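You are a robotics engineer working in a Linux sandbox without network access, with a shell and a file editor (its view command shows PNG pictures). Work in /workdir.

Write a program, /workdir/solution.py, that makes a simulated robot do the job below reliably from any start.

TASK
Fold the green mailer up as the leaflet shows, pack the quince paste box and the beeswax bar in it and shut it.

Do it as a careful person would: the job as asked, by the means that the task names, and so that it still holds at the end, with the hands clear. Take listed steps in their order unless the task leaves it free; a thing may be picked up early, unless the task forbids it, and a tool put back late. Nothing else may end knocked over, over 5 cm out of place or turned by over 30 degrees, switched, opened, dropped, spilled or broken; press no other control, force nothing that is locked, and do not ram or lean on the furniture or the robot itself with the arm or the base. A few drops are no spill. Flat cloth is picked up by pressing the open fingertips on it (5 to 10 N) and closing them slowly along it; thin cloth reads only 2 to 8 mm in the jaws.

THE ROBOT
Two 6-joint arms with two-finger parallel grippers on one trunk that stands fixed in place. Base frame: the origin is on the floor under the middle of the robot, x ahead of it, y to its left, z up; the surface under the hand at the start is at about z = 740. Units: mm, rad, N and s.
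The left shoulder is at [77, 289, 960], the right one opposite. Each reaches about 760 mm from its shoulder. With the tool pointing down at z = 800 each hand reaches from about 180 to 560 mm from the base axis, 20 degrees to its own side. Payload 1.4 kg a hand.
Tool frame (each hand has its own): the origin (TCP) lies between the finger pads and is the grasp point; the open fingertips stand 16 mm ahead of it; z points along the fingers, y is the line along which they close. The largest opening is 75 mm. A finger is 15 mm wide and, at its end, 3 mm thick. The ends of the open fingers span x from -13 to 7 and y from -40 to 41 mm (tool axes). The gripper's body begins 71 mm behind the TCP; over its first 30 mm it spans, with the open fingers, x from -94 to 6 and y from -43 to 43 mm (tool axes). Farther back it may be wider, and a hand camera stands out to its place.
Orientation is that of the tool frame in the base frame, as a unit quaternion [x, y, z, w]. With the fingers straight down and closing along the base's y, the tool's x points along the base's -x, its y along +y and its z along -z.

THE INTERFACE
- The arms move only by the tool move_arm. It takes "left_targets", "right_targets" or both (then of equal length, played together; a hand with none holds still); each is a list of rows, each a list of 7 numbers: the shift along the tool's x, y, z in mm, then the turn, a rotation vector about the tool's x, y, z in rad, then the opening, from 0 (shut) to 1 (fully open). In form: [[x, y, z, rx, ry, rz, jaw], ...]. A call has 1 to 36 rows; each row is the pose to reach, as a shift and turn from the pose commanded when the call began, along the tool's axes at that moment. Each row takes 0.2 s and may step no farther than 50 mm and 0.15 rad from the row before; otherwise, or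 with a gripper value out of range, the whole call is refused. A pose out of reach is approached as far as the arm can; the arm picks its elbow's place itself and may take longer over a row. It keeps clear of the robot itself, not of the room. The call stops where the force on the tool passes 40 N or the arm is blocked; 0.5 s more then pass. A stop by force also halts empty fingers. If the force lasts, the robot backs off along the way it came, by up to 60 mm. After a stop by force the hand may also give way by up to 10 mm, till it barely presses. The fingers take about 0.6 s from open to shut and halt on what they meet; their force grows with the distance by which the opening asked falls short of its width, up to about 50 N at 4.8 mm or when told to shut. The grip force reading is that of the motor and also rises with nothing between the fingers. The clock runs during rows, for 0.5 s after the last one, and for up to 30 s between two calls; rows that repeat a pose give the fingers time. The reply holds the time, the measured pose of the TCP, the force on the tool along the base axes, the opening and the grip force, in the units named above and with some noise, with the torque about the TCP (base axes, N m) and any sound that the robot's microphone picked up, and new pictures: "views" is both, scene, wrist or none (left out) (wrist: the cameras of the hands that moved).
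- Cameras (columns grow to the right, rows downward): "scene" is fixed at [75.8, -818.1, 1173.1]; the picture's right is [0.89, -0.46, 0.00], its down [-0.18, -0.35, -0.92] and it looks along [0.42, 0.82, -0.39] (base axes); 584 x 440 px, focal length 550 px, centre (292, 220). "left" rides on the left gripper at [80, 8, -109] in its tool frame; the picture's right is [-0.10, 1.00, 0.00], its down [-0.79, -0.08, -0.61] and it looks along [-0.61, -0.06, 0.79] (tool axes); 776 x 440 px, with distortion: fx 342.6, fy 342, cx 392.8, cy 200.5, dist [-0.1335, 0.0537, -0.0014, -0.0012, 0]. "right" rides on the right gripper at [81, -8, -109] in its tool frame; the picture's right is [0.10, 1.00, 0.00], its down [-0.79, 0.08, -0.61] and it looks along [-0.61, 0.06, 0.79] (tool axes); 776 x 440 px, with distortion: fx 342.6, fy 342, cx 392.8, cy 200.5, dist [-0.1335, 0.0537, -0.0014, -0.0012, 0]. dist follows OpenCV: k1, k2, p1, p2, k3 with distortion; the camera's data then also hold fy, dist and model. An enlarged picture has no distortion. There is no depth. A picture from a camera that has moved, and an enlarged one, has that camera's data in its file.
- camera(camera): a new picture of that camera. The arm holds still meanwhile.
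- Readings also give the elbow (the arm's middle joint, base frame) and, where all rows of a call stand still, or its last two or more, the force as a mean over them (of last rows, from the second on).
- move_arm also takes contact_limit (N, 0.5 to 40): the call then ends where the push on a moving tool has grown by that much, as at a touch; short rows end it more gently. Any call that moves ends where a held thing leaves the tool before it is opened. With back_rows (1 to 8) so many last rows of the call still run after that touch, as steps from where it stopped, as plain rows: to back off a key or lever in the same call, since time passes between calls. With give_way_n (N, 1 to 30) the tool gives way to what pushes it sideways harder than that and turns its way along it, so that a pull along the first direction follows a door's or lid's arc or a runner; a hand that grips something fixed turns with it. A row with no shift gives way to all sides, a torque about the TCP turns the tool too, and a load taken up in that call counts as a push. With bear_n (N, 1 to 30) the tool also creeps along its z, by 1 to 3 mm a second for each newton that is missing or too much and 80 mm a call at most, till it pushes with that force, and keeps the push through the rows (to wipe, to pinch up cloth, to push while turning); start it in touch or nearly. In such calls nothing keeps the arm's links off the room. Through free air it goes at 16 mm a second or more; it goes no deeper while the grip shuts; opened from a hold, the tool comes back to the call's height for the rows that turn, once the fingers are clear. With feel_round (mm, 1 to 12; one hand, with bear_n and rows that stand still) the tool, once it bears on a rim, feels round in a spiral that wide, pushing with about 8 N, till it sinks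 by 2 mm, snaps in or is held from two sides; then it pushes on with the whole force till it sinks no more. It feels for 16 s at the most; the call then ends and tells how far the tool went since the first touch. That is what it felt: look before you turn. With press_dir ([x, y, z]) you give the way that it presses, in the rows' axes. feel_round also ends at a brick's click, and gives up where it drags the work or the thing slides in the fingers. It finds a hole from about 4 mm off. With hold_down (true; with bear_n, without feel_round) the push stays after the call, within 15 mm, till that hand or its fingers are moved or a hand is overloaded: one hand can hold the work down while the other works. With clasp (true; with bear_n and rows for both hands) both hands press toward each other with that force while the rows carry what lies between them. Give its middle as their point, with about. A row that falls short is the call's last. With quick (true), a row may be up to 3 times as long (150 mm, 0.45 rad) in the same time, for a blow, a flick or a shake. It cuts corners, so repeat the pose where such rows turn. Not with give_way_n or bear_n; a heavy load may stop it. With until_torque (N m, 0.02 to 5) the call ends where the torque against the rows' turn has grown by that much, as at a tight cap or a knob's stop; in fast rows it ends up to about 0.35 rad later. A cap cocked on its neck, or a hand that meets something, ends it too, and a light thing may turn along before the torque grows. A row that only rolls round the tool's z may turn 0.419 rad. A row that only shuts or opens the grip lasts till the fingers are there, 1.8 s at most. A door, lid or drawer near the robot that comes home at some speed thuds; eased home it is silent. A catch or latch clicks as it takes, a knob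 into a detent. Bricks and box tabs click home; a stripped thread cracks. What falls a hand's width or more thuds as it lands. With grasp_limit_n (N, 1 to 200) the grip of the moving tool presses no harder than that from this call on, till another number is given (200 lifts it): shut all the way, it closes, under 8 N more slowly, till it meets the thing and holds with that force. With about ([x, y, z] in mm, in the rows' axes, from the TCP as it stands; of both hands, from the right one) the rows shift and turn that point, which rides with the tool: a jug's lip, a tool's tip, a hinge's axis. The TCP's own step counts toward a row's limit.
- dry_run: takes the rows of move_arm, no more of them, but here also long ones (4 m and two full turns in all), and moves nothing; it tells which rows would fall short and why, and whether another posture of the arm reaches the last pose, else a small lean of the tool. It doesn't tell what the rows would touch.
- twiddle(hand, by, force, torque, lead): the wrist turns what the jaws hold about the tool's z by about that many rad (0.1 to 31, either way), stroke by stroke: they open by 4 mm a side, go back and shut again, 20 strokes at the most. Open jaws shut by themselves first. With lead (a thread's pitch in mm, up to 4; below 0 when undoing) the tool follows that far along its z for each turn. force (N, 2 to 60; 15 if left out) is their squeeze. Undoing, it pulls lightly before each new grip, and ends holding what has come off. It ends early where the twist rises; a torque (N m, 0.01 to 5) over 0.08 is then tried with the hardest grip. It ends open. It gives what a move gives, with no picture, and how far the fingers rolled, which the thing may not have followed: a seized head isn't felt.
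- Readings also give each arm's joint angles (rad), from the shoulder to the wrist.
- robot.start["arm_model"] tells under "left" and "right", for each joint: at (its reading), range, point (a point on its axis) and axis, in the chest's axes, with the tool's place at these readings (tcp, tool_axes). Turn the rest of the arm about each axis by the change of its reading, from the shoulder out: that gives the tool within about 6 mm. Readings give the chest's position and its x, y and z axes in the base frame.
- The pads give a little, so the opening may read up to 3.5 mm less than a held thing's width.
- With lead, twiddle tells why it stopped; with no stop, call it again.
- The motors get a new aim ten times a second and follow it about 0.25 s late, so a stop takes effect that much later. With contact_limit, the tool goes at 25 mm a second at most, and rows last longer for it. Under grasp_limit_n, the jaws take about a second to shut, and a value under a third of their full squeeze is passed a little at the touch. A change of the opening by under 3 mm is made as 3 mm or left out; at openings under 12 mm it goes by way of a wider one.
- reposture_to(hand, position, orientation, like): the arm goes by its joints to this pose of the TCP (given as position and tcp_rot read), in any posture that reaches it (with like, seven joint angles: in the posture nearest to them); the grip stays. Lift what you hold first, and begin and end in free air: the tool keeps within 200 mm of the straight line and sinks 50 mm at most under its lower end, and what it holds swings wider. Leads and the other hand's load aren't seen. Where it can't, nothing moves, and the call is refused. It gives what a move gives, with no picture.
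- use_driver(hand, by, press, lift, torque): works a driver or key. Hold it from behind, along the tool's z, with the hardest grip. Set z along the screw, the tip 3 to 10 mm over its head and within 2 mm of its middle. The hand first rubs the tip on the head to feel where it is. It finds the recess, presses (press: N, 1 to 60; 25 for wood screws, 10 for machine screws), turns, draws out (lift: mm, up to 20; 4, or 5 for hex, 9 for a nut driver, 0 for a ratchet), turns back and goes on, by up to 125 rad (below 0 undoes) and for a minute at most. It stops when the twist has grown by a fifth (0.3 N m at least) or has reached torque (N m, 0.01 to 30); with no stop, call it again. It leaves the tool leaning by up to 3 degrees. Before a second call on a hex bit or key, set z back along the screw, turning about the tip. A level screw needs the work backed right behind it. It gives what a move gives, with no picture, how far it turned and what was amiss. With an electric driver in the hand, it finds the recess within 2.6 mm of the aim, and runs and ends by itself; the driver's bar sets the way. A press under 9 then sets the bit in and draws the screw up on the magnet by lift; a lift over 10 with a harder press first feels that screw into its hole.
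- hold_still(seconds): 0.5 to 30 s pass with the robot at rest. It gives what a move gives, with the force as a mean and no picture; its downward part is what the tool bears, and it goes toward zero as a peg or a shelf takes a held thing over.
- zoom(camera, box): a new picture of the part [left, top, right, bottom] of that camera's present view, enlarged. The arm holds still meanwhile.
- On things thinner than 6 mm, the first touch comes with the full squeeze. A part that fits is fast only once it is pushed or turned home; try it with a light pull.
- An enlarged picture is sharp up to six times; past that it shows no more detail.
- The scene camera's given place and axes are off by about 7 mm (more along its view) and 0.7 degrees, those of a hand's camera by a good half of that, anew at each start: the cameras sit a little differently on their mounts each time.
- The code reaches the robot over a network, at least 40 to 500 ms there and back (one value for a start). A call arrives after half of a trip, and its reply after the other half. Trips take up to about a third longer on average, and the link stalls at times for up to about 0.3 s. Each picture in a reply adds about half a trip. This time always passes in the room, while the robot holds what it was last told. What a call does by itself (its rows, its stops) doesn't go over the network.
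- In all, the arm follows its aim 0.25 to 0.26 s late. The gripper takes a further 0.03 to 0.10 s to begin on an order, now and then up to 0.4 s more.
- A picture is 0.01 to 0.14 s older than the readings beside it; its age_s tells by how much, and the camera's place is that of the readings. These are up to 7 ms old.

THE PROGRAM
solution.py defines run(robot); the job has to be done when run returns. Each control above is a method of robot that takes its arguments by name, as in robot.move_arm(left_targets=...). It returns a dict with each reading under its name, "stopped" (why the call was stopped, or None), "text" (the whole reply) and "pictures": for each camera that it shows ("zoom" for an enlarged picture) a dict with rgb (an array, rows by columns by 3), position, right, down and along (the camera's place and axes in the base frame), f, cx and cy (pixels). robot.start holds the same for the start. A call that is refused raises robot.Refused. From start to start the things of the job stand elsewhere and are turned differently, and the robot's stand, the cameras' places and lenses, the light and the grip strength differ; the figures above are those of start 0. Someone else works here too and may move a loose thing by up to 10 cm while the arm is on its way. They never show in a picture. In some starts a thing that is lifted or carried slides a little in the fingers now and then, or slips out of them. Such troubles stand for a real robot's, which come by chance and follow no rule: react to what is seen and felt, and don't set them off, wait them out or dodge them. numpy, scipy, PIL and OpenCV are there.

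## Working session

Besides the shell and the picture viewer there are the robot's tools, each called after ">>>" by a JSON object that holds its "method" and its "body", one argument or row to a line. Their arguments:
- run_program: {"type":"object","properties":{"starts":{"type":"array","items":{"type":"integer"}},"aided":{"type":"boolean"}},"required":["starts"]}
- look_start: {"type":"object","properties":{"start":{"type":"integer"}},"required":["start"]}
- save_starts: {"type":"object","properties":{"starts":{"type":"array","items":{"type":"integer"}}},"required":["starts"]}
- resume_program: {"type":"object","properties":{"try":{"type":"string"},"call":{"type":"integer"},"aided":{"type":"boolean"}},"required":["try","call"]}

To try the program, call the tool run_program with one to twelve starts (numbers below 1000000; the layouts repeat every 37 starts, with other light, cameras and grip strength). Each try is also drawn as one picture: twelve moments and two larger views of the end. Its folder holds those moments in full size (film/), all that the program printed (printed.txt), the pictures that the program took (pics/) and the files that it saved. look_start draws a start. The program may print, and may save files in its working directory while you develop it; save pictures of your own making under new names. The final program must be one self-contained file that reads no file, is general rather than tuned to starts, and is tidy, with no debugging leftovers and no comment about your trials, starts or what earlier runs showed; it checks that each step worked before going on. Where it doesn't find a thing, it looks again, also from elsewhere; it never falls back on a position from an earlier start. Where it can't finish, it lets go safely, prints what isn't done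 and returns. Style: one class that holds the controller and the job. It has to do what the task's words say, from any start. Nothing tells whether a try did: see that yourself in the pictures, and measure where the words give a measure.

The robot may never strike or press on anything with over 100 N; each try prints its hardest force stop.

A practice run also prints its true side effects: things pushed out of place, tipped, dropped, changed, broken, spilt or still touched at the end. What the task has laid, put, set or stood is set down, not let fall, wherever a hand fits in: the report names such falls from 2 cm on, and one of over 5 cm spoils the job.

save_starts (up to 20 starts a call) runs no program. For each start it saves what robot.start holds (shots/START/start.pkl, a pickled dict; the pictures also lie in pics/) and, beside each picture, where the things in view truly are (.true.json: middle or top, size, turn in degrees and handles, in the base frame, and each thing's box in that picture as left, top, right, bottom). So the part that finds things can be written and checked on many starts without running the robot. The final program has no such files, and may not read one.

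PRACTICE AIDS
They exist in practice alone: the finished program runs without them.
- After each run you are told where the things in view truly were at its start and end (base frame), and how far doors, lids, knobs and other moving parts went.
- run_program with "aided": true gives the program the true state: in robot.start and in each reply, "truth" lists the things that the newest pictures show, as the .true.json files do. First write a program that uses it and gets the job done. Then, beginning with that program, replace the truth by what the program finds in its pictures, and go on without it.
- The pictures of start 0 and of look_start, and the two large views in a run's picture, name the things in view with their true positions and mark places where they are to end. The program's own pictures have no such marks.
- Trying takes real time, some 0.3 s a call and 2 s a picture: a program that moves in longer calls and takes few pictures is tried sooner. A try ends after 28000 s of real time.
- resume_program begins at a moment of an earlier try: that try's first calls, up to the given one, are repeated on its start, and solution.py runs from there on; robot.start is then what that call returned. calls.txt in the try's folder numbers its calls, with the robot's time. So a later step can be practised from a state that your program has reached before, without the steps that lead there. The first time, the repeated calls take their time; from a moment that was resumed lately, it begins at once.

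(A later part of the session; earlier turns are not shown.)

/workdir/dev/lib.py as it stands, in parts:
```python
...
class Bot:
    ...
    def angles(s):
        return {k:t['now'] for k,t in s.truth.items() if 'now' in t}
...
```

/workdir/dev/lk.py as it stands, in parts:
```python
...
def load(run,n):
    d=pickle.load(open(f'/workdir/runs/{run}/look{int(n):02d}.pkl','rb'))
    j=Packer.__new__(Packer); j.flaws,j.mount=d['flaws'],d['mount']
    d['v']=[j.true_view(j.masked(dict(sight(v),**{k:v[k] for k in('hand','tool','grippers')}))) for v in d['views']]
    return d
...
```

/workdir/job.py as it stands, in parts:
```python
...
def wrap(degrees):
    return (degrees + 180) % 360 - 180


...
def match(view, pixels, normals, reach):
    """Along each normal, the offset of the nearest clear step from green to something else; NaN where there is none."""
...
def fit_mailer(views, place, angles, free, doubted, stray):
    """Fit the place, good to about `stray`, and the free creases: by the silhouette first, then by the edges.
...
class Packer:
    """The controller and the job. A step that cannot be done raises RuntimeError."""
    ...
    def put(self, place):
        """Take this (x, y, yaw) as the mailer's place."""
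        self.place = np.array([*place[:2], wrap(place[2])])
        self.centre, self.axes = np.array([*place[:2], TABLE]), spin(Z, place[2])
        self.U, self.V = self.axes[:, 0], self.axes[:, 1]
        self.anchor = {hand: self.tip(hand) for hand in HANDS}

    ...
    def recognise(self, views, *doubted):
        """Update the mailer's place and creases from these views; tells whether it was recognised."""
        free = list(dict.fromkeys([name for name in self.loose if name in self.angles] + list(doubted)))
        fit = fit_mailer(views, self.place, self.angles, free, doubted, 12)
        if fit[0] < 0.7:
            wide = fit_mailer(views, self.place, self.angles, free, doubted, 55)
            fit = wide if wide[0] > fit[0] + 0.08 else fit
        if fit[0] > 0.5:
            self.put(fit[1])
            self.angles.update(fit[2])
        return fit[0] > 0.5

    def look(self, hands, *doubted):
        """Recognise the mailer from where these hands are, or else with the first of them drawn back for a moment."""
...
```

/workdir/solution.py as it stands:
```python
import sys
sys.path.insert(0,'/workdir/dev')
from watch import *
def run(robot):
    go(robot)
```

```bash
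cd /workdir; python3 - <<'EOF'
import re
s=open('job.py').read()
old='''        if fit[0] > 0.5:
            self.put(fit[1])
            self.angles.update(fit[2])
        return fit[0] > 0.5
'''
new='''        # The two arms' cameras may disagree by some millimetres; then each view has to confirm the fit by itself.
        alone = (fit_mailer([view], fit[1], {**self.angles, **fit[2]}, free, (), 12) for view in views)
        if fit[0] < 0.5 and not all(own[0] > 0.6 and np.linalg.norm(own[1] - fit[1]) < 14 for own in alone):
            return False
        self.put(fit[1])
        self.angles.update(fit[2])
        return True
'''
assert old in s
open('job.py','w').write(s.replace(old,new))
EOF
cat > dev/t_two.py <<'EOF'
"""re-run recognise on all looks that scored under 0.5"""
import sys,glob,re,os,time
sys.path.insert(0,'/workdir/dev')
from lk import *
for run in sorted(glob.glob('/workdir/runs/07[345]_*')):
    run=os.path.basename(run)
    if not os.path.exists(f'/workdir/runs/{run}/log.txt'): continue
    for l in open(f'/workdir/runs/{run}/log.txt'):
        m=re.match(r'  look(\d+) (\S+) \[([^\]]*)\]',l)
        if not m: continue
        sc=max(map(float,m[3].split(',')))
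        if sc>0.5: continue
        d=load(run,m[1]); j=Packer.__new__(Packer); j.place,j.angles=d['before']; j.angles=dict(j.angles)
        j.loose=('lid',) if j.angles.get(('inner',1),0)>80 else ('front','back','lid')
        j.put=lambda p: setattr(j,'place',p)
        t=time.time(); ok=j.recognise(d['v'],*d['doubted'])
        e=j.place-d['truth']; e[2]=wrap(e[2])
        print(run,m[1],m[2],d['tag'],sc,ok,np.round(e).astype(int).tolist(),round(time.time()-t,1),flush=True)
EOF
timeout 550 python3 dev/t_two.py
```

```text
073_start1 28 l+r pinch_front 0.47 False [1, -1, 0] 1.5
074_start17 37 r+l pinch_front 0.48 False [3, 0, 0] 1.4
074_start17 65 l+r pinch_front 0.5 True [0, -4, 1] 1.2
074_start19 07 l fold_front 0.23 False [0, 1, 1] 2.0
074_start7 22 r side_look 0.35 False [-30, -10, 8] 1.7
074_start7 23 r side_look 0.35 False [-40, 2, 12] 1.7
074_start7 24 r side_look 0.29 False [-33, -54, 10] 1.4
074_start7 26 r side_look 0.38 False [-5, -4, -2] 1.3
074_start7 28 r side_look 0.39 False [2, -2, 0] 1.3
074_start7 30 r side_look 0.36 False [2, 0, 0] 1.8
074_start7 32 r side_look 0.38 False [2, -1, 0] 1.5
075_start16 16 l+r steady 0.41 True [3, 1, 0] 2.2
075_start16 17 l+r steady 0.47 True [0, 2, -1] 2.3
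075_start50 39 l+r pinch_front 0.49 True [-1, -4, 0] 1.6
```

```bash
cd /workdir; timeout 500 python3 dev/t_fake.py 2>&1 | tail -8; cp job.py dev/job_076.py; cp job.py solution.py; python3 -c "import ast,sys; ast.parse(open('solution.py').read())"; python3 -m pyflakes solution.py 2>&1 | head; grep -n "#" solution.py | grep -v -- "-----"
```

```text
fold the back wall 87 calls 161 s 15 pics
turn the mailer 102 calls 188 s 19 pics
fold the ears 156 calls 280 s 25 pics
fold the side walls 280 calls 495 s 38 pics
pack the goods 316 calls 554 s 54 pics
crease the tuck flap 343 calls 597 s 59 pics
fold the wings 395 calls 683 s 69 pics
shut the lid 422 calls 746 s 72 pics
python3.13: No module named pyflakes
19:STIFFNESS = 4.0  # N/mm, of an arm along z
20:SAG = np.array([0, 2.0, 2.6, 8.6, 8.6, 0]) / 1000  # of each joint, per mm of lever
24:# The gripper's shape in the tool frame.
31:# Each good's length, width and height; its range of hue; its range of hue and least saturation where light pales it.
36:# One half of the flat mailer's outline, and one of the four slots in its base.
736:        # The two arms' cameras may disagree by some millimetres; then each view has to confirm the fit by itself.
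```

>>> {"method": "run_program", "body": {
  "starts": [20,21,22,23,24,25,26,27,28,29,30,31]
}}

```text
start 20: the program ran to its end; ended at 807 s after 556 calls; force stops 0; side effects: none; picture: runs/076_start20/film.png
truly, at the start (base frame, mm): green mailer middle [363.0, -44.0, 741.0], turned -127.0 degrees; quince paste box middle [252.0, 350.0, 749.0], turned -150.0 degrees; green mailer inside top [366.0, -47.0, 743.0], turned -127.0 degrees; beeswax bar middle [421.0, -364.0, 749.0], turned 51.0 degrees; green mailer left front ear middle [363.0, 107.0, 741.0], turned to -0.0 degrees (shut 90.0, open 0.0); green mailer front wall middle [290.0, 10.0, 741.0], turned to 0.0 degrees (shut 90.0, open 0.0); green mailer left outer wall middle [441.0, 61.0, 741.0], turned to -0.0 degrees (shut 90.0, open 0.0); green mailer left wall top middle [462.0, 90.0, 741.0], turned to 0.0 degrees (shut 90.0, open 0.0); green mailer left inner wall middle [483.0, 118.0, 741.0], turned to 0.0 degrees (shut 90.0, open 0.0); green mailer right front ear middle [218.0, -88.0, 741.0], turned to -0.0 degrees (shut 90.0, open 0.0); green mailer left back ear middle [508.0, -1.0, 741.0], turned to 0.0 degrees (shut 90.0, open 0.0); green mailer back wall middle [437.0, -99.0, 741.0], turned to -0.0 degrees (shut 90.0, open 0.0); green mailer right outer wall middle [285.0, -149.0, 741.0], turned to -0.0 degrees (shut 90.0, open 0.0); green mailer right wall top middle [264.0, -178.0, 741.0], turned to 0.0 degrees (shut 90.0, open 0.0); green mailer right back ear middle [363.0, -195.0, 741.0], turned to 0.0 degrees (shut 90.0, open 0.0); green mailer left lid wing middle [575.0, -63.0, 741.0], turned to 0.0 degrees (shut 90.0, open 0.0)
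truly, at the end (base frame, mm): green mailer middle [430.0, 13.0, 741.0], turned -92.0 degrees; green mailer left wall top middle [433.0, 108.0, 806.0], turned to 92.2 degrees (shut 90.0, open 0.0); green mailer right wall top middle [426.0, -82.0, 806.0], turned to 93.2 degrees (shut 90.0, open 0.0); green mailer left outer wall middle [433.0, 112.0, 774.0], turned to 89.6 degrees (shut 90.0, open 0.0); green mailer right outer wall middle [426.0, -85.0, 774.0], turned to 89.6 degrees (shut 90.0, open 0.0); green mailer left inner wall middle [433.0, 105.0, 774.0], turned to 87.2 degrees (shut 90.0, open 0.0); green mailer right inner wall middle [426.0, -78.0, 774.0], turned to 86.1 degrees (shut 90.0, open 0.0); green mailer left lid wing middle [434.0, 98.0, 780.0], turned to 94.4 degrees (shut 90.0, open 0.0); green mailer right lid wing middle [428.0, -72.0, 780.0], turned to 95.0 degrees (shut 90.0, open 0.0); green mailer front wall middle [370.0, 16.0, 774.0], turned to 89.4 degrees (shut 90.0, open 0.0); green mailer tuck flap middle [374.0, 15.0, 773.0], turned to 88.1 degrees (shut 90.0, open 0.0); green mailer lid middle [430.0, 13.0, 804.0], turned to 91.5 degrees (shut 90.0, open 0.0); green mailer back wall middle [488.0, 11.0, 774.0], turned to 90.8 degrees (shut 90.0, open 0.0)
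truly, parts that move: green mailer left front ear turns from 90 (shut) to 0 (open) degrees: -0 at the start, -52.4 to 161.1 on the way, 89.5 at the end; green mailer front wall turns from 90 (shut) to 0 (open) degrees: 0 at the start, 0 to 154.6 on the way, 89.4 at the end; green mailer left outer wall turns from 90 (shut) to 0 (open) degrees: -0 at the start, -0 to 90.4 on the way, 89.6 at the end; green mailer left wall top turns from 90 (shut) to 0 (open) degrees: 0 at the start, -1.5 to 97.8 on the way, 92.2 at the end; green mailer left inner wall turns from 90 (shut) to 0 (open) degrees: 0 at the start, 0 to 110.5 on the way, 87.2 at the end; green mailer right front ear turns from 90 (shut) to 0 (open) degrees: -0 at the start, -52.4 to 157.7 on the way, 89.5 at the end; green mailer left back ear turns from 90 (shut) to 0 (open) degrees: 0 at the start, -29.1 to 152.4 on the way, 89.5 at the end; green mailer back wall turns from 90 (shut) to 0 (open) degrees: -0 at the start, -0.1 to 148.4 on the way, 90.8 at the end
The mailer is folded, packed and shut.

start 21: the program ran to its end; ended at 1003 s after 656 calls; force stops 1, the hardest at 40 N; side effects: none; picture: runs/076_start21/film.png
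truly, at the start (base frame, mm): green mailer middle [412.0, -116.0, 741.0], turned -88.0 degrees; quince paste box middle [483.0, 173.0, 749.0], turned -89.0 degrees; green mailer inside top [416.0, -116.0, 743.0], turned -88.0 degrees; beeswax bar middle [454.0, -452.0, 749.0], turned 52.0 degrees; green mailer left front ear middle [317.0, 2.0, 741.0], turned to -0.0 degrees (shut 90.0, open 0.0); green mailer right front ear middle [326.0, -240.0, 741.0], turned to -0.0 degrees (shut 90.0, open 0.0); green mailer left wall top middle [406.0, 51.0, 741.0], turned to 0.0 degrees (shut 90.0, open 0.0); green mailer left inner wall middle [404.0, 86.0, 741.0], turned to 0.0 degrees (shut 90.0, open 0.0); green mailer left outer wall middle [407.0, 15.0, 741.0], turned to -0.0 degrees (shut 90.0, open 0.0); green mailer right outer wall middle [416.0, -247.0, 741.0], turned to -0.0 degrees (shut 90.0, open 0.0); green mailer front wall middle [321.0, -119.0, 741.0], turned to 0.0 degrees (shut 90.0, open 0.0); green mailer right wall top middle [418.0, -283.0, 741.0], turned to 0.0 degrees (shut 90.0, open 0.0); green mailer right inner wall middle [419.0, -318.0, 741.0], turned to 0.0 degrees (shut 90.0, open 0.0); green mailer right back ear middle [506.0, -234.0, 741.0], turned to 0.0 degrees (shut 90.0, open 0.0); green mailer left back ear middle [498.0, 9.0, 741.0], turned to 0.0 degrees (shut 90.0, open 0.0); green mailer back wall middle [503.0, -113.0, 741.0], turned to -0.0 degrees (shut 90.0, open 0.0)
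truly, at the end (base frame, mm): green mailer middle [421.0, -8.0, 741.0], turned -90.0 degrees; green mailer left wall top middle [420.0, 87.0, 806.0], turned to 93.4 degrees (shut 90.0, open 0.0); green mailer right wall top middle [422.0, -103.0, 806.0], turned to 93.4 degrees (shut 90.0, open 0.0); green mailer left outer wall middle [420.0, 91.0, 774.0], turned to 89.6 degrees (shut 90.0, open 0.0); green mailer right outer wall middle [422.0, -106.0, 774.0], turned to 89.6 degrees (shut 90.0, open 0.0); green mailer left inner wall middle [420.0, 84.0, 774.0], turned to 86.0 degrees (shut 90.0, open 0.0); green mailer right inner wall middle [422.0, -99.0, 774.0], turned to 86.0 degrees (shut 90.0, open 0.0); green mailer left lid wing middle [421.0, 77.0, 780.0], turned to 94.6 degrees (shut 90.0, open 0.0); green mailer right lid wing middle [423.0, -92.0, 780.0], turned to 95.6 degrees (shut 90.0, open 0.0); green mailer front wall middle [361.0, -8.0, 774.0], turned to 89.4 degrees (shut 90.0, open 0.0); green mailer lid middle [421.0, -8.0, 804.0], turned to 91.5 degrees (shut 90.0, open 0.0); green mailer tuck flap middle [365.0, -8.0, 773.0], turned to 88.1 degrees (shut 90.0, open 0.0); green mailer back wall middle [479.0, -7.0, 774.0], turned to 90.8 degrees (shut 90.0, open 0.0)
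truly, parts that move: green mailer left front ear turns from 90 (shut) to 0 (open) degrees: -0 at the start, -28.3 to 163.1 on the way, 89.5 at the end; green mailer right front ear turns from 90 (shut) to 0 (open) degrees: -0 at the start, -28.3 to 153.1 on the way, 89.5 at the end; green mailer left wall top turns from 90 (shut) to 0 (open) degrees: 0 at the start, -0.1 to 99.2 on the way, 93.4 at the end; green mailer left inner wall turns from 90 (shut) to 0 (open) degrees: 0 at the start, -0.1 to 108.7 on the way, 86 at the end; green mailer left outer wall turns from 90 (shut) to 0 (open) degrees: -0 at the start, -0 to 90.4 on the way, 89.6 at the end; green mailer right outer wall turns from 90 (shut) to 0 (open) degrees: -0 at the start, -0 to 90.5 on the way, 89.6 at the end; green mailer front wall turns from 90 (shut) to 0 (open) degrees: 0 at the start, 0 to 148.5 on the way, 89.4 at the end; green mailer right wall top turns from 90 (shut) to 0 (open) degrees: 0 at the start, -0.1 to 99.3 on the way, 93.4 at the end
The mailer is folded, packed and shut.

start 22: the program ran to its end; ended at 912 s after 591 calls; force stops 2, the hardest at 40 N; side effects: none; picture: runs/076_start22/film.png
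truly, at the start (base frame, mm): green mailer middle [489.0, 16.0, 741.0], turned 52.0 degrees; quince paste box middle [423.0, 404.0, 749.0], turned -166.0 degrees; green mailer inside top [486.0, 18.0, 743.0], turned 52.0 degrees; beeswax bar middle [412.0, -259.0, 749.0], turned -28.0 degrees; green mailer tuck flap middle [279.0, 182.0, 741.0], turned to -0.0 degrees (shut 90.0, open 0.0); green mailer lid middle [347.0, 128.0, 741.0], turned to -0.0 degrees (shut 90.0, open 0.0); green mailer right lid wing middle [415.0, 216.0, 741.0], turned to 0.0 degrees (shut 90.0, open 0.0); green mailer back wall middle [417.0, 72.0, 741.0], turned to -0.0 degrees (shut 90.0, open 0.0); green mailer right back ear middle [494.0, 167.0, 741.0], turned to 0.0 degrees (shut 90.0, open 0.0); green mailer left lid wing middle [278.0, 41.0, 741.0], turned to 0.0 degrees (shut 90.0, open 0.0); green mailer left back ear middle [343.0, -24.0, 741.0], turned to 0.0 degrees (shut 90.0, open 0.0); green mailer left inner wall middle [364.0, -143.0, 741.0], turned to 0.0 degrees (shut 90.0, open 0.0); green mailer left wall top middle [386.0, -115.0, 741.0], turned to 0.0 degrees (shut 90.0, open 0.0); green mailer left outer wall middle [408.0, -87.0, 741.0], turned to -0.0 degrees (shut 90.0, open 0.0); green mailer right outer wall middle [570.0, 118.0, 741.0], turned to -0.0 degrees (shut 90.0, open 0.0); green mailer right wall top middle [593.0, 147.0, 741.0], turned to 0.0 degrees (shut 90.0, open 0.0)
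truly, at the end (base frame, mm): green mailer middle [422.0, -3.0, 741.0], turned -88.0 degrees; green mailer right wall top middle [425.0, -98.0, 806.0], turned to 93.8 degrees (shut 90.0, open 0.0); green mailer left wall top middle [419.0, 92.0, 806.0], turned to 94.6 degrees (shut 90.0, open 0.0); green mailer right outer wall middle [425.0, -102.0, 774.0], turned to 89.6 degrees (shut 90.0, open 0.0); green mailer left outer wall middle [419.0, 95.0, 774.0], turned to 89.6 degrees (shut 90.0, open 0.0); green mailer right inner wall middle [425.0, -95.0, 774.0], turned to 85.5 degrees (shut 90.0, open 0.0); green mailer left inner wall middle [419.0, 88.0, 774.0], turned to 84.8 degrees (shut 90.0, open 0.0); green mailer right lid wing middle [426.0, -87.0, 780.0], turned to 96.4 degrees (shut 90.0, open 0.0); green mailer left lid wing middle [420.0, 82.0, 780.0], turned to 93.9 degrees (shut 90.0, open 0.0); green mailer front wall middle [363.0, -5.0, 774.0], turned to 89.4 degrees (shut 90.0, open 0.0); green mailer tuck flap middle [366.0, -5.0, 773.0], turned to 88.1 degrees (shut 90.0, open 0.0); green mailer lid middle [423.0, -3.0, 804.0], turned to 91.5 degrees (shut 90.0, open 0.0); green mailer back wall middle [480.0, -1.0, 774.0], turned to 90.8 degrees (shut 90.0, open 0.0)
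truly, parts that move: green mailer tuck flap turns from 90 (shut) to 0 (open) degrees: -0 at the start, -0 to 118.3 on the way, 88.1 at the end; green mailer lid turns from 90 (shut) to 0 (open) degrees: -0 at the start, -29 to 91.5 on the way, 91.5 at the end; green mailer right lid wing turns from 90 (shut) to 0 (open) degrees: 0 at the start, -1.5 to 172 on the way, 96.4 at the end; green mailer back wall turns from 90 (shut) to 0 (open) degrees: -0 at the start, -0.1 to 149.5 on the way, 90.8 at the end; green mailer right back ear turns from 90 (shut) to 0 (open) degrees: 0 at the start, -33.7 to 154.7 on the way, 89.5 at the end; green mailer left lid wing turns from 90 (shut) to 0 (open) degrees: 0 at the start, -1.5 to 172 on the way, 93.9 at the end; green mailer left back ear turns from 90 (shut) to 0 (open) degrees: 0 at the start, -33.7 to 155.3 on the way, 89.5 at the end; green mailer left inner wall turns from 90 (shut) to 0 (open) degrees: 0 at the start, -0.1 to 112.3 on the way, 84.8 at the end
The mailer is folded, packed and shut.

start 23: the program ran to its end; ended at 897 s after 605 calls; force stops 1, the hardest at 40 N; side effects: none; picture: runs/076_start23/film.png
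truly, at the start (base frame, mm): green mailer middle [347.0, -90.0, 741.0], turned -98.0 degrees; quince paste box middle [537.0, 117.0, 749.0], turned 142.0 degrees; green mailer inside top [351.0, -91.0, 743.0], turned -98.0 degrees; beeswax bar middle [524.0, -438.0, 749.0], turned 153.0 degrees; green mailer right inner wall middle [317.0, -290.0, 741.0], turned to 0.0 degrees (shut 90.0, open 0.0); green mailer right wall top middle [322.0, -255.0, 741.0], turned to 0.0 degrees (shut 90.0, open 0.0); green mailer left inner wall middle [376.0, 110.0, 741.0], turned to 0.0 degrees (shut 90.0, open 0.0); green mailer right outer wall middle [327.0, -220.0, 741.0], turned to -0.0 degrees (shut 90.0, open 0.0); green mailer right front ear middle [240.0, -197.0, 741.0], turned to -0.0 degrees (shut 90.0, open 0.0); green mailer left wall top middle [371.0, 75.0, 741.0], turned to 0.0 degrees (shut 90.0, open 0.0); green mailer right back ear middle [418.0, -223.0, 741.0], turned to 0.0 degrees (shut 90.0, open 0.0)
truly, at the end (base frame, mm): green mailer middle [407.0, 3.0, 741.0], turned -88.0 degrees; green mailer left wall top middle [404.0, 98.0, 806.0], turned to 92.1 degrees (shut 90.0, open 0.0); green mailer right wall top middle [410.0, -92.0, 806.0], turned to 93.1 degrees (shut 90.0, open 0.0); green mailer left outer wall middle [404.0, 101.0, 774.0], turned to 89.6 degrees (shut 90.0, open 0.0); green mailer right outer wall middle [410.0, -96.0, 774.0], turned to 89.6 degrees (shut 90.0, open 0.0); green mailer left inner wall middle [404.0, 94.0, 774.0], turned to 87.2 degrees (shut 90.0, open 0.0); green mailer left lid wing middle [406.0, 88.0, 780.0], turned to 94.7 degrees (shut 90.0, open 0.0); green mailer right inner wall middle [410.0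, -89.0, 774.0], turned to 86.2 degrees (shut 90.0, open 0.0); green mailer right lid wing middle [410.0, -82.0, 780.0], turned to 95.4 degrees (shut 90.0, open 0.0); green mailer lid middle [408.0, 3.0, 804.0], turned to 91.5 degrees (shut 90.0, open 0.0); green mailer front wall middle [348.0, 1.0, 774.0], turned to 89.4 degrees (shut 90.0, open 0.0); green mailer tuck flap middle [351.0, 1.0, 773.0], turned to 88.1 degrees (shut 90.0, open 0.0); green mailer back wall middle [466.0, 4.0, 774.0], turned to 90.8 degrees (shut 90.0, open 0.0)
truly, parts that move: green mailer right inner wall turns from 90 (shut) to 0 (open) degrees: 0 at the start, -0.3 to 111.5 on the way, 86.2 at the end; green mailer right wall top turns from 90 (shut) to 0 (open) degrees: 0 at the start, -0.3 to 99.3 on the way, 93.1 at the end; green mailer left inner wall turns from 90 (shut) to 0 (open) degrees: 0 at the start, 0 to 101.4 on the way, 87.2 at the end; green mailer right outer wall turns from 90 (shut) to 0 (open) degrees: -0 at the start, -0 to 90.5 on the way, 89.6 at the end; green mailer right front ear turns from 90 (shut) to 0 (open) degrees: -0 at the start, -43.6 to 153.9 on the way, 89.5 at the end; green mailer left wall top turns from 90 (shut) to 0 (open) degrees: 0 at the start, -1.4 to 98.8 on the way, 92.1 at the end; green mailer right back ear turns from 90 (shut) to 0 (open) degrees: 0 at the start, -39.7 to 157 on the way, 89.5 at the end; green mailer front wall turns from 90 (shut) to 0 (open) degrees: 0 at the start, 0 to 152.1 on the way, 89.4 at the end
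The mailer is folded, packed and shut.

start 24: the program ran to its end; ended at 959 s after 604 calls; force stops 1, the hardest at 40 N; side effects: none; picture: runs/076_start24/film.png
truly, at the start (base frame, mm): green mailer middle [425.0, 12.0, 741.0], turned -107.0 degrees; quince paste box middle [585.0, 342.0, 749.0], turned -87.0 degrees; green mailer inside top [428.0, 11.0, 743.0], turned -107.0 degrees; beeswax bar middle [441.0, -487.0, 749.0], turned 53.0 degrees; green mailer right inner wall middle [365.0, -181.0, 741.0], turned to 0.0 degrees (shut 90.0, open 0.0); green mailer left inner wall middle [484.0, 205.0, 741.0], turned to 0.0 degrees (shut 90.0, open 0.0); green mailer left front ear middle [374.0, 154.0, 741.0], turned to -0.0 degrees (shut 90.0, open 0.0); green mailer right wall top middle [375.0, -148.0, 741.0], turned to 0.0 degrees (shut 90.0, open 0.0); green mailer left wall top middle [474.0, 171.0, 741.0], turned to 0.0 degrees (shut 90.0, open 0.0); green mailer left outer wall middle [463.0, 137.0, 741.0], turned to -0.0 degrees (shut 90.0, open 0.0); green mailer right outer wall middle [386.0, -113.0, 741.0], turned to -0.0 degrees (shut 90.0, open 0.0)
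truly, at the end (base frame, mm): green mailer middle [428.0, 7.0, 741.0], turned -89.0 degrees; green mailer left wall top middle [427.0, 102.0, 806.0], turned to 92.4 degrees (shut 90.0, open 0.0); green mailer left outer wall middle [427.0, 105.0, 774.0], turned to 89.6 degrees (shut 90.0, open 0.0); green mailer right wall top middle [430.0, -89.0, 806.0], turned to 93.9 degrees (shut 90.0, open 0.0); green mailer left inner wall middle [427.0, 98.0, 774.0], turned to 86.9 degrees (shut 90.0, open 0.0); green mailer left lid wing middle [427.0, 92.0, 781.0], turned to 95.1 degrees (shut 90.0, open 0.0); green mailer right outer wall middle [430.0, -92.0, 774.0], turned to 89.6 degrees (shut 90.0, open 0.0); green mailer right inner wall middle [430.0, -85.0, 774.0], turned to 85.5 degrees (shut 90.0, open 0.0); green mailer right lid wing middle [430.0, -79.0, 781.0], turned to 94.2 degrees (shut 90.0, open 0.0); green mailer tuck flap middle [372.0, 6.0, 775.0], turned to 89.6 degrees (shut 90.0, open 0.0); green mailer front wall middle [369.0, 6.0, 774.0], turned to 89.4 degrees (shut 90.0, open 0.0); green mailer lid middle [429.0, 7.0, 806.0], turned to 90.1 degrees (shut 90.0, open 0.0); green mailer back wall middle [487.0, 8.0, 774.0], turned to 90.9 degrees (shut 90.0, open 0.0)
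truly, parts that move: green mailer right inner wall turns from 90 (shut) to 0 (open) degrees: 0 at the start, -0.1 to 105.3 on the way, 85.5 at the end; green mailer left inner wall turns from 90 (shut) to 0 (open) degrees: 0 at the start, -0.1 to 110.5 on the way, 86.9 at the end; green mailer left front ear turns from 90 (shut) to 0 (open) degrees: -0 at the start, -36.6 to 157.1 on the way, 89.5 at the end; green mailer right wall top turns from 90 (shut) to 0 (open) degrees: 0 at the start, -1.5 to 99.1 on the way, 93.9 at the end; green mailer left wall top turns from 90 (shut) to 0 (open) degrees: 0 at the start, -0.3 to 98.9 on the way, 92.4 at the end; green mailer left outer wall turns from 90 (shut) to 0 (open) degrees: -0 at the start, -0 to 90.5 on the way, 89.6 at the end; green mailer right outer wall turns from 90 (shut) to 0 (open) degrees: -0 at the start, -0 to 90.5 on the way, 89.6 at the end; green mailer right front ear turns from 90 (shut) to 0 (open) degrees: -0 at the start, -36.6 to 152.3 on the way, 89.5 at the end
The mailer is folded, packed and shut.

start 25: the program ran to its end; ended at 887 s after 578 calls; force stops 0; side effects: none; picture: runs/076_start25/film.png
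truly, at the start (base frame, mm): green mailer middle [374.0, -72.0, 741.0], turned -52.0 degrees; quince paste box middle [362.0, 211.0, 749.0], turned 146.0 degrees; green mailer inside top [377.0, -70.0, 743.0], turned -52.0 degrees; beeswax bar middle [275.0, -393.0, 749.0], turned 151.0 degrees; green mailer left back ear middle [370.0, 79.0, 741.0], turned to 0.0 degrees (shut 90.0, open 0.0); green mailer left wall top middle [271.0, 59.0, 741.0], turned to 0.0 degrees (shut 90.0, open 0.0); green mailer left outer wall middle [293.0, 31.0, 741.0], turned to -0.0 degrees (shut 90.0, open 0.0); green mailer left inner wall middle [249.0, 86.0, 741.0], turned to 0.0 degrees (shut 90.0, open 0.0); green mailer left lid wing middle [448.0, 128.0, 741.0], turned to 0.0 degrees (shut 90.0, open 0.0); green mailer left front ear middle [228.0, -33.0, 741.0], turned to -0.0 degrees (shut 90.0, open 0.0); green mailer back wall middle [446.0, -15.0, 741.0], turned to -0.0 degrees (shut 90.0, open 0.0); green mailer lid middle [517.0, 40.0, 741.0], turned to -0.0 degrees (shut 90.0, open 0.0); green mailer front wall middle [303.0, -129.0, 741.0], turned to 0.0 degrees (shut 90.0, open 0.0); green mailer right front ear middle [379.0, -223.0, 741.0], turned to -0.0 degrees (shut 90.0, open 0.0); green mailer right outer wall middle [456.0, -175.0, 741.0], turned to -0.0 degrees (shut 90.0, open 0.0); green mailer right wall top middle [478.0, -203.0, 741.0], turned to 0.0 degrees (shut 90.0, open 0.0)
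truly, at the end (base frame, mm): green mailer middle [426.0, -3.0, 741.0], turned -91.0 degrees; green mailer right wall top middle [425.0, -98.0, 806.0], turned to 94.1 degrees (shut 90.0, open 0.0); green mailer right outer wall middle [424.0, -102.0, 774.0], turned to 89.6 degrees (shut 90.0, open 0.0); green mailer left wall top middle [428.0, 92.0, 806.0], turned to 93.2 degrees (shut 90.0, open 0.0); green mailer right inner wall middle [425.0, -95.0, 774.0], turned to 85.3 degrees (shut 90.0, open 0.0); green mailer right lid wing middle [426.0, -88.0, 780.0], turned to 95.8 degrees (shut 90.0, open 0.0); green mailer left outer wall middle [428.0, 95.0, 774.0], turned to 89.6 degrees (shut 90.0, open 0.0); green mailer left inner wall middle [428.0, 88.0, 774.0], turned to 86.1 degrees (shut 90.0, open 0.0); green mailer left lid wing middle [429.0, 82.0, 780.0], turned to 95.1 degrees (shut 90.0, open 0.0); green mailer lid middle [427.0, -3.0, 804.0], turned to 91.5 degrees (shut 90.0, open 0.0); green mailer front wall middle [367.0, -2.0, 774.0], turned to 89.5 degrees (shut 90.0, open 0.0); green mailer tuck flap middle [370.0, -2.0, 773.0], turned to 88.1 degrees (shut 90.0, open 0.0); green mailer back wall middle [485.0, -4.0, 774.0], turned to 90.8 degrees (shut 90.0, open 0.0); leaflet middle [740.0, -232.0, 873.0], turned -100.0 degrees
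truly, parts that move: green mailer left back ear turns from 90 (shut) to 0 (open) degrees: 0 at the start, -35.8 to 155 on the way, 89.5 at the end; green mailer left wall top turns from 90 (shut) to 0 (open) degrees: 0 at the start, -0.7 to 99.1 on the way, 93.2 at the end; green mailer left outer wall turns from 90 (shut) to 0 (open) degrees: -0 at the start, -0 to 90.4 on the way, 89.6 at the end; green mailer left inner wall turns from 90 (shut) to 0 (open) degrees: 0 at the start, -0.1 to 111.2 on the way, 86.1 at the end; green mailer left lid wing turns from 90 (shut) to 0 (open) degrees: 0 at the start, -1.6 to 172 on the way, 95.1 at the end; green mailer left front ear turns from 90 (shut) to 0 (open) degrees: -0 at the start, -30.6 to 155.2 on the way, 89.5 at the end; green mailer back wall turns from 90 (shut) to 0 (open) degrees: -0 at the start, -0 to 149.9 on the way, 90.8 at the end; green mailer lid turns from 90 (shut) to 0 (open) degrees: -0 at the start, -31.1 to 91.5 on the way, 91.5 at the end
The mailer is folded, packed and shut.

start 26: the program ran to its end; ended at 997 s after 607 calls; force stops 2, the hardest at 40 N; side effects: none; picture: runs/076_start26/film.png
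truly, at the start (base frame, mm): green mailer middle [395.0, -143.0, 741.0], turned -118.0 degrees; quince paste box middle [387.0, 218.0, 749.0], turned -7.0 degrees; green mailer inside top [398.0, -145.0, 743.0], turned -118.0 degrees; beeswax bar middle [403.0, -444.0, 749.0], turned -153.0 degrees; green mailer left front ear middle [373.0, 7.0, 741.0], turned to -0.0 degrees (shut 90.0, open 0.0); green mailer right outer wall middle [332.0, -258.0, 741.0], turned to -0.0 degrees (shut 90.0, open 0.0); green mailer right wall top middle [315.0, -289.0, 741.0], turned to 0.0 degrees (shut 90.0, open 0.0); green mailer front wall middle [314.0, -99.0, 741.0], turned to 0.0 degrees (shut 90.0, open 0.0); green mailer right front ear middle [258.0, -206.0, 741.0], turned to -0.0 degrees (shut 90.0, open 0.0); green mailer right inner wall middle [298.0, -320.0, 741.0], turned to 0.0 degrees (shut 90.0, open 0.0); green mailer right back ear middle [416.0, -292.0, 741.0], turned to 0.0 degrees (shut 90.0, open 0.0); green mailer left outer wall middle [457.0, -27.0, 741.0], turned to -0.0 degrees (shut 90.0, open 0.0); green mailer left wall top middle [474.0, 4.0, 741.0], turned to 0.0 degrees (shut 90.0, open 0.0); green mailer left inner wall middle [491.0, 35.0, 741.0], turned to 0.0 degrees (shut 90.0, open 0.0); green mailer back wall middle [475.0, -186.0, 741.0], turned to -0.0 degrees (shut 90.0, open 0.0); green mailer right lid wing middle [502.0, -327.0, 741.0], turned to 0.0 degrees (shut 90.0, open 0.0)
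truly, at the end (base frame, mm): green mailer middle [429.0, -10.0, 741.0], turned -95.0 degrees; green mailer right wall top middle [421.0, -105.0, 806.0], turned to 93.3 degrees (shut 90.0, open 0.0); green mailer left wall top middle [438.0, 85.0, 806.0], turned to 93.7 degrees (shut 90.0, open 0.0); green mailer right outer wall middle [421.0, -108.0, 774.0], turned to 89.6 degrees (shut 90.0, open 0.0); green mailer left outer wall middle [438.0, 88.0, 774.0], turned to 89.6 degrees (shut 90.0, open 0.0); green mailer right inner wall middle [421.0, -101.0, 774.0], turned to 86.1 degrees (shut 90.0, open 0.0); green mailer left inner wall middle [437.0, 81.0, 774.0], turned to 85.7 degrees (shut 90.0, open 0.0); green mailer right lid wing middle [423.0, -94.0, 780.0], turned to 96.2 degrees (shut 90.0, open 0.0); green mailer left lid wing middle [438.0, 74.0, 780.0], turned to 95.4 degrees (shut 90.0, open 0.0); green mailer front wall middle [370.0, -5.0, 774.0], turned to 89.4 degrees (shut 90.0, open 0.0); green mailer tuck flap middle [373.0, -5.0, 773.0], turned to 88.1 degrees (shut 90.0, open 0.0); green mailer lid middle [430.0, -10.0, 804.0], turned to 91.5 degrees (shut 90.0, open 0.0); green mailer back wall middle [488.0, -15.0, 774.0], turned to 90.8 degrees (shut 90.0, open 0.0)
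truly, parts that move: green mailer left front ear turns from 90 (shut) to 0 (open) degrees: -0 at the start, -31.6 to 156.9 on the way, 89.5 at the end; green mailer right outer wall turns from 90 (shut) to 0 (open) degrees: -0 at the start, -0 to 90.5 on the way, 89.6 at the end; green mailer right wall top turns from 90 (shut) to 0 (open) degrees: 0 at the start, -1.5 to 99.2 on the way, 93.3 at the end; green mailer front wall turns from 90 (shut) to 0 (open) degrees: 0 at the start, 0 to 149.2 on the way, 89.4 at the end; green mailer right front ear turns from 90 (shut) to 0 (open) degrees: -0 at the start, -31.6 to 155.9 on the way, 89.5 at the end; green mailer right inner wall turns from 90 (shut) to 0 (open) degrees: 0 at the start, -0.2 to 110.8 on the way, 86.1 at the end; green mailer right back ear turns from 90 (shut) to 0 (open) degrees: 0 at the start, -40.6 to 159.9 on the way, 89.5 at the end; green mailer left outer wall turns from 90 (shut) to 0 (open) degrees: -0 at the start, -0 to 90.5 on the way, 89.6 at the end
The mailer is folded, packed and shut.

start 27: the program ran to its end; ended at 837 s after 587 calls; force stops 1, the hardest at 40 N; side effects: none; picture: runs/076_start27/film.png
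truly, at the start (base frame, mm): green mailer middle [394.0, 27.0, 741.0], turned -96.0 degrees; quince paste box middle [481.0, 328.0, 749.0], turned 121.0 degrees; green mailer inside top [398.0, 26.0, 743.0], turned -96.0 degrees; beeswax bar middle [504.0, -317.0, 749.0], turned 33.0 degrees; green mailer right front ear middle [292.0, -85.0, 741.0], turned to -0.0 degrees (shut 90.0, open 0.0); green mailer right wall top middle [377.0, -139.0, 741.0], turned to 0.0 degrees (shut 90.0, open 0.0); green mailer right outer wall middle [381.0, -104.0, 741.0], turned to -0.0 degrees (shut 90.0, open 0.0); green mailer right inner wall middle [373.0, -174.0, 741.0], turned to 0.0 degrees (shut 90.0, open 0.0); green mailer right back ear middle [471.0, -103.0, 741.0], turned to 0.0 degrees (shut 90.0, open 0.0); green mailer front wall middle [303.0, 36.0, 741.0], turned to 0.0 degrees (shut 90.0, open 0.0); green mailer back wall middle [485.0, 17.0, 741.0], turned to -0.0 degrees (shut 90.0, open 0.0); green mailer right lid wing middle [564.0, -102.0, 741.0], turned to 0.0 degrees (shut 90.0, open 0.0); green mailer left front ear middle [316.0, 156.0, 741.0], turned to -0.0 degrees (shut 90.0, open 0.0); green mailer lid middle [574.0, 8.0, 741.0], turned to -0.0 degrees (shut 90.0, open 0.0); green mailer left outer wall middle [407.0, 157.0, 741.0], turned to -0.0 degrees (shut 90.0, open 0.0); green mailer left inner wall middle [414.0, 228.0, 741.0], turned to 0.0 degrees (shut 90.0, open 0.0)
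truly, at the end (base frame, mm): green mailer middle [429.0, 4.0, 741.0], turned -89.0 degrees; green mailer right wall top middle [430.0, -91.0, 806.0], turned to 93.3 degrees (shut 90.0, open 0.0); green mailer right outer wall middle [430.0, -94.0, 774.0], turned to 89.6 degrees (shut 90.0, open 0.0); green mailer left wall top middle [427.0, 99.0, 806.0], turned to 92.4 degrees (shut 90.0, open 0.0); green mailer right inner wall middle [430.0, -87.0, 774.0], turned to 86.1 degrees (shut 90.0, open 0.0); green mailer right lid wing middle [431.0, -81.0, 780.0], turned to 95.0 degrees (shut 90.0, open 0.0); green mailer left outer wall middle [427.0, 103.0, 774.0], turned to 89.6 degrees (shut 90.0, open 0.0); green mailer left inner wall middle [427.0, 96.0, 774.0], turned to 86.9 degrees (shut 90.0, open 0.0); green mailer left lid wing middle [428.0, 89.0, 780.0], turned to 94.1 degrees (shut 90.0, open 0.0); green mailer front wall middle [369.0, 3.0, 774.0], turned to 89.4 degrees (shut 90.0, open 0.0); green mailer lid middle [429.0, 4.0, 804.0], turned to 91.5 degrees (shut 90.0, open 0.0); green mailer tuck flap middle [372.0, 3.0, 773.0], turned to 88.1 degrees (shut 90.0, open 0.0); green mailer back wall middle [487.0, 5.0, 774.0], turned to 90.8 degrees (shut 90.0, open 0.0)
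truly, parts that move: green mailer right front ear turns from 90 (shut) to 0 (open) degrees: -0 at the start, -30.9 to 153 on the way, 89.5 at the end; green mailer right wall top turns from 90 (shut) to 0 (open) degrees: 0 at the start, -0.1 to 98.4 on the way, 93.3 at the end; green mailer right outer wall turns from 90 (shut) to 0 (open) degrees: -0 at the start, -0 to 90.5 on the way, 89.6 at the end; green mailer right inner wall turns from 90 (shut) to 0 (open) degrees: 0 at the start, -0.1 to 112.5 on the way, 86.1 at the end; green mailer right back ear turns from 90 (shut) to 0 (open) degrees: 0 at the start, -22.7 to 153.1 on the way, 89.5 at the end; green mailer front wall turns from 90 (shut) to 0 (open) degrees: 0 at the start, 0 to 149.1 on the way, 89.4 at the end; green mailer back wall turns from 90 (shut) to 0 (open) degrees: -0 at the start, -0.1 to 145.8 on the way, 90.8 at the end; green mailer right lid wing turns from 90 (shut) to 0 (open) degrees: 0 at the start, -1.5 to 172 on the way, 95 at the end
The mailer is folded, packed and shut.

start 28: the program ran to its end; ended at 1030 s after 598 calls; force stops 0; side effects: none; picture: runs/076_start28/film.png
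truly, at the start (base frame, mm): green mailer middle [397.0, -87.0, 741.0], turned -97.0 degrees; quince paste box middle [375.0, 256.0, 749.0], turned 142.0 degrees; green mailer inside top [401.0, -87.0, 743.0], turned -97.0 degrees; beeswax bar middle [241.0, -319.0, 749.0], turned -173.0 degrees; green mailer right wall top middle [378.0, -253.0, 741.0], turned to 0.0 degrees (shut 90.0, open 0.0); green mailer right inner wall middle [374.0, -288.0, 741.0], turned to 0.0 degrees (shut 90.0, open 0.0); green mailer left front ear middle [322.0, 44.0, 741.0], turned to -0.0 degrees (shut 90.0, open 0.0); green mailer right outer wall middle [382.0, -217.0, 741.0], turned to -0.0 degrees (shut 90.0, open 0.0); green mailer right front ear middle [294.0, -197.0, 741.0], turned to -0.0 degrees (shut 90.0, open 0.0); green mailer front wall middle [307.0, -77.0, 741.0], turned to 0.0 degrees (shut 90.0, open 0.0); green mailer right back ear middle [473.0, -218.0, 741.0], turned to 0.0 degrees (shut 90.0, open 0.0); green mailer left outer wall middle [412.0, 43.0, 741.0], turned to -0.0 degrees (shut 90.0, open 0.0); green mailer left wall top middle [416.0, 79.0, 741.0], turned to 0.0 degrees (shut 90.0, open 0.0); green mailer left inner wall middle [420.0, 114.0, 741.0], turned to 0.0 degrees (shut 90.0, open 0.0); green mailer back wall middle [488.0, -98.0, 741.0], turned to -0.0 degrees (shut 90.0, open 0.0); green mailer right lid wing middle [565.0, -218.0, 741.0], turned to 0.0 degrees (shut 90.0, open 0.0)
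truly, at the end (base frame, mm): green mailer middle [413.0, 8.0, 741.0], turned -88.0 degrees; green mailer left wall top middle [410.0, 103.0, 806.0], turned to 92.0 degrees (shut 90.0, open 0.0); green mailer right wall top middle [416.0, -87.0, 806.0], turned to 93.2 degrees (shut 90.0, open 0.0); green mailer left outer wall middle [410.0, 107.0, 774.0], turned to 89.6 degrees (shut 90.0, open 0.0); green mailer right outer wall middle [416.0, -90.0, 774.0], turned to 89.6 degrees (shut 90.0, open 0.0); green mailer left inner wall middle [410.0, 100.0, 774.0], turned to 87.4 degrees (shut 90.0, open 0.0); green mailer right inner wall middle [416.0, -83.0, 774.0], turned to 86.1 degrees (shut 90.0, open 0.0); green mailer left lid wing middle [412.0, 93.0, 780.0], turned to 95.4 degrees (shut 90.0, open 0.0); green mailer right lid wing middle [416.0, -76.0, 780.0], turned to 95.3 degrees (shut 90.0, open 0.0); green mailer lid middle [414.0, 8.0, 804.0], turned to 91.5 degrees (shut 90.0, open 0.0); green mailer front wall middle [354.0, 7.0, 774.0], turned to 89.4 degrees (shut 90.0, open 0.0); green mailer tuck flap middle [357.0, 7.0, 773.0], turned to 88.1 degrees (shut 90.0, open 0.0); green mailer back wall middle [471.0, 10.0, 774.0], turned to 90.8 degrees (shut 90.0, open 0.0)
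truly, parts that move: green mailer right wall top turns from 90 (shut) to 0 (open) degrees: 0 at the start, -1.6 to 99.2 on the way, 93.2 at the end; green mailer right inner wall turns from 90 (shut) to 0 (open) degrees: 0 at the start, -0.1 to 112.1 on the way, 86.1 at the end; green mailer left front ear turns from 90 (shut) to 0 (open) degrees: -0 at the start, -28.6 to 156.2 on the way, 89.5 at the end; green mailer right outer wall turns from 90 (shut) to 0 (open) degrees: -0 at the start, -0 to 90.5 on the way, 89.6 at the end; green mailer right front ear turns from 90 (shut) to 0 (open) degrees: -0 at the start, -28.6 to 155.3 on the way, 89.5 at the end; green mailer front wall turns from 90 (shut) to 0 (open) degrees: 0 at the start, 0 to 148.7 on the way, 89.4 at the end; green mailer right back ear turns from 90 (shut) to 0 (open) degrees: 0 at the start, -29.2 to 156.7 on the way, 89.5 at the end; green mailer left outer wall turns from 90 (shut) to 0 (open) degrees: -0 at the start, -0 to 90.4 on the way, 89.6 at the end
The mailer is folded, packed and shut.

start 29: the program ran to its end; ended at 910 s after 575 calls; force stops 0; side effects: none; picture: runs/076_start29/film.png
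truly, at the start (base frame, mm): green mailer middle [422.0, 54.0, 741.0], turned -102.0 degrees; quince paste box middle [570.0, 286.0, 749.0], turned 78.0 degrees; green mailer inside top [426.0, 53.0, 743.0], turned -102.0 degrees; beeswax bar middle [517.0, -262.0, 749.0], turned -137.0 degrees; green mailer right inner wall middle [380.0, -144.0, 741.0], turned to 0.0 degrees (shut 90.0, open 0.0); green mailer left inner wall middle [464.0, 252.0, 741.0], turned to 0.0 degrees (shut 90.0, open 0.0); green mailer left front ear middle [359.0, 191.0, 741.0], turned to -0.0 degrees (shut 90.0, open 0.0); green mailer left wall top middle [456.0, 217.0, 741.0], turned to 0.0 degrees (shut 90.0, open 0.0); green mailer right wall top middle [387.0, -109.0, 741.0], turned to 0.0 degrees (shut 90.0, open 0.0); green mailer left outer wall middle [449.0, 182.0, 741.0], turned to -0.0 degrees (shut 90.0, open 0.0); green mailer right outer wall middle [395.0, -74.0, 741.0], turned to -0.0 degrees (shut 90.0, open 0.0)
truly, at the end (base frame, mm): green mailer middle [425.0, 8.0, 741.0], turned -86.0 degrees; green mailer left wall top middle [418.0, 103.0, 806.0], turned to 91.9 degrees (shut 90.0, open 0.0); green mailer right wall top middle [433.0, -87.0, 806.0], turned to 92.8 degrees (shut 90.0, open 0.0); green mailer left outer wall middle [418.0, 106.0, 774.0], turned to 89.6 degrees (shut 90.0, open 0.0); green mailer right outer wall middle [433.0, -91.0, 774.0], turned to 89.6 degrees (shut 90.0, open 0.0); green mailer left inner wall middle [418.0, 99.0, 774.0], turned to 87.5 degrees (shut 90.0, open 0.0); green mailer right inner wall middle [433.0, -83.0, 774.0], turned to 86.6 degrees (shut 90.0, open 0.0); green mailer left lid wing middle [420.0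, 92.0, 780.0], turned to 94.9 degrees (shut 90.0, open 0.0); green mailer right lid wing middle [433.0, -78.0, 780.0], turned to 93.2 degrees (shut 90.0, open 0.0); green mailer front wall middle [366.0, 3.0, 774.0], turned to 89.4 degrees (shut 90.0, open 0.0); green mailer tuck flap middle [369.0, 3.0, 773.0], turned to 88.1 degrees (shut 90.0, open 0.0); green mailer lid middle [426.0, 8.0, 804.0], turned to 91.5 degrees (shut 90.0, open 0.0); green mailer back wall middle [484.0, 12.0, 774.0], turned to 90.8 degrees (shut 90.0, open 0.0)
truly, parts that move: green mailer right inner wall turns from 90 (shut) to 0 (open) degrees: 0 at the start, -0.1 to 111.4 on the way, 86.6 at the end; green mailer left inner wall turns from 90 (shut) to 0 (open) degrees: 0 at the start, 0 to 111.6 on the way, 87.5 at the end; green mailer left front ear turns from 90 (shut) to 0 (open) degrees: -0 at the start, -29.7 to 155.6 on the way, 89.5 at the end; green mailer left wall top turns from 90 (shut) to 0 (open) degrees: 0 at the start, -0.8 to 99.1 on the way, 91.9 at the end; green mailer right wall top turns from 90 (shut) to 0 (open) degrees: 0 at the start, -1.6 to 98.6 on the way, 92.8 at the end; green mailer left outer wall turns from 90 (shut) to 0 (open) degrees: -0 at the start, -0 to 90.4 on the way, 89.6 at the end; green mailer right outer wall turns from 90 (shut) to 0 (open) degrees: -0 at the start, -0 to 90.4 on the way, 89.6 at the end; green mailer front wall turns from 90 (shut) to 0 (open) degrees: 0 at the start, 0 to 148.8 on the way, 89.4 at the end
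The mailer is folded, packed and shut.

start 30: the program ran to its end; ended at 1350 s after 913 calls; force stops 4, the hardest at 50 N; side effects: none; picture: runs/076_start30/film.png
truly, at the start (base frame, mm): green mailer middle [435.0, -60.0, 741.0], turned 150.0 degrees; quince paste box middle [500.0, 375.0, 749.0], turned 54.0 degrees; green mailer inside top [433.0, -63.0, 743.0], turned 150.0 degrees; beeswax bar middle [447.0, -418.0, 749.0], turned -154.0 degrees; green mailer tuck flap middle [303.0, -292.0, 741.0], turned to -0.0 degrees (shut 90.0, open 0.0); green mailer lid middle [345.0, -217.0, 741.0], turned to -0.0 degrees (shut 90.0, open 0.0); green mailer left lid wing middle [442.0, -273.0, 741.0], turned to 0.0 degrees (shut 90.0, open 0.0); green mailer right lid wing middle [249.0, -163.0, 741.0], turned to 0.0 degrees (shut 90.0, open 0.0)
truly, at the end (base frame, mm): green mailer middle [433.0, -3.0, 742.0], turned -97.0 degrees; quince paste box middle [459.0, 461.0, 749.0], turned 2.0 degrees; green mailer inside top [437.0, -4.0, 743.0], turned -97.0 degrees; beeswax bar middle [483.0, -452.0, 749.0], turned -178.0 degrees; green mailer right inner wall middle [410.0, -204.0, 742.0], turned to -0.1 degrees (shut 90.0, open 0.0); green mailer right wall top middle [414.0, -169.0, 742.0], turned to -0.2 degrees (shut 90.0, open 0.0); green mailer left wall top middle [449.0, 134.0, 796.0], turned to 32.4 degrees (shut 90.0, open 0.0); green mailer right outer wall middle [418.0, -134.0, 742.0], turned to 0.6 degrees (shut 90.0, open 0.0); green mailer right front ear middle [389.0, -96.0, 773.0], turned to 86.1 degrees (shut 90.0, open 0.0); green mailer left inner wall middle [445.0, 104.0, 808.0], turned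 to 80.5 degrees (shut 90.0, open 0.0); green mailer right lid wing middle [521.0, -126.0, 857.0], turned to 0.2 degrees (shut 90.0, open 0.0); green mailer left outer wall middle [446.0, 114.0, 767.0], turned to 51.9 degrees (shut 90.0, open 0.0); green mailer left front ear middle [411.0, 95.0, 773.0], turned to 89.5 degrees (shut 90.0, open 0.0); green mailer right back ear middle [466.0, -103.0, 780.0], turned to 89.3 degrees (shut 90.0, open 0.0); green mailer left back ear middle [522.0, 107.0, 769.0], turned to -14.9 degrees (shut 90.0, open 0.0); green mailer left lid wing middle [547.0, 95.0, 857.0], turned to -0.7 degrees (shut 90.0, open 0.0)
truly, parts that move: green mailer tuck flap turns from 90 (shut) to 0 (open) degrees: -0 at the start, -0 to 7.7 on the way, 0.2 at the end; green mailer lid turns from 90 (shut) to 0 (open) degrees: -0 at the start, -37.6 to 66.8 on the way, -1.5 at the end; green mailer left lid wing turns from 90 (shut) to 0 (open) degrees: 0 at the start, -2.7 to 0.2 on the way, -0.7 at the end; green mailer right lid wing turns from 90 (shut) to 0 (open) degrees: 0 at the start, 0 to 0.5 on the way, 0.2 at the end; green mailer back wall turns from 90 (shut) to 0 (open) degrees: -0 at the start, -0.1 to 153.3 on the way, 70.5 at the end; green mailer right front ear turns from 90 (shut) to 0 (open) degrees: -0 at the start, -37.6 to 153.7 on the way, 86.1 at the end; green mailer right back ear turns from 90 (shut) to 0 (open) degrees: 0 at the start, -49 to 160.3 on the way, 89.3 at the end; green mailer right inner wall turns from 90 (shut) to 0 (open) degrees: -0 at the start, -0.1 to 0.1 on the way, -0.1 at the end
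Stopped, as a side wall does not lock. Not done: fold the side walls, pack the goods, crease the tuck flap, fold the wings, shut the lid.

start 31: the program ran to its end; ended at 952 s after 588 calls; force stops 1, the hardest at 40 N; side effects: none; picture: runs/076_start31/film.png
truly, at the start (base frame, mm): green mailer middle [461.0, 33.0, 741.0], turned -95.0 degrees; quince paste box middle [419.0, 341.0, 749.0], turned 157.0 degrees; green mailer inside top [465.0, 33.0, 743.0], turned -95.0 degrees; beeswax bar middle [490.0, -290.0, 749.0], turned -55.0 degrees; green mailer left front ear middle [380.0, 161.0, 741.0], turned to -0.0 degrees (shut 90.0, open 0.0); green mailer left outer wall middle [471.0, 164.0, 741.0], turned to -0.0 degrees (shut 90.0, open 0.0); green mailer left wall top middle [474.0, 200.0, 741.0], turned to 0.0 degrees (shut 90.0, open 0.0); green mailer front wall middle [370.0, 41.0, 741.0], turned to 0.0 degrees (shut 90.0, open 0.0); green mailer left inner wall middle [477.0, 235.0, 741.0], turned to 0.0 degrees (shut 90.0, open 0.0); green mailer left back ear middle [560.0, 147.0, 741.0], turned to 0.0 degrees (shut 90.0, open 0.0); green mailer back wall middle [552.0, 26.0, 741.0], turned to -0.0 degrees (shut 90.0, open 0.0); green mailer right front ear middle [361.0, -80.0, 741.0], turned to -0.0 degrees (shut 90.0, open 0.0); green mailer right outer wall middle [450.0, -97.0, 741.0], turned to -0.0 degrees (shut 90.0, open 0.0); green mailer left lid wing middle [651.0, 130.0, 741.0], turned to 0.0 degrees (shut 90.0, open 0.0); green mailer right wall top middle [447.0, -133.0, 741.0], turned to 0.0 degrees (shut 90.0, open 0.0); green mailer right back ear middle [541.0, -94.0, 741.0], turned to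 0.0 degrees (shut 90.0, open 0.0)
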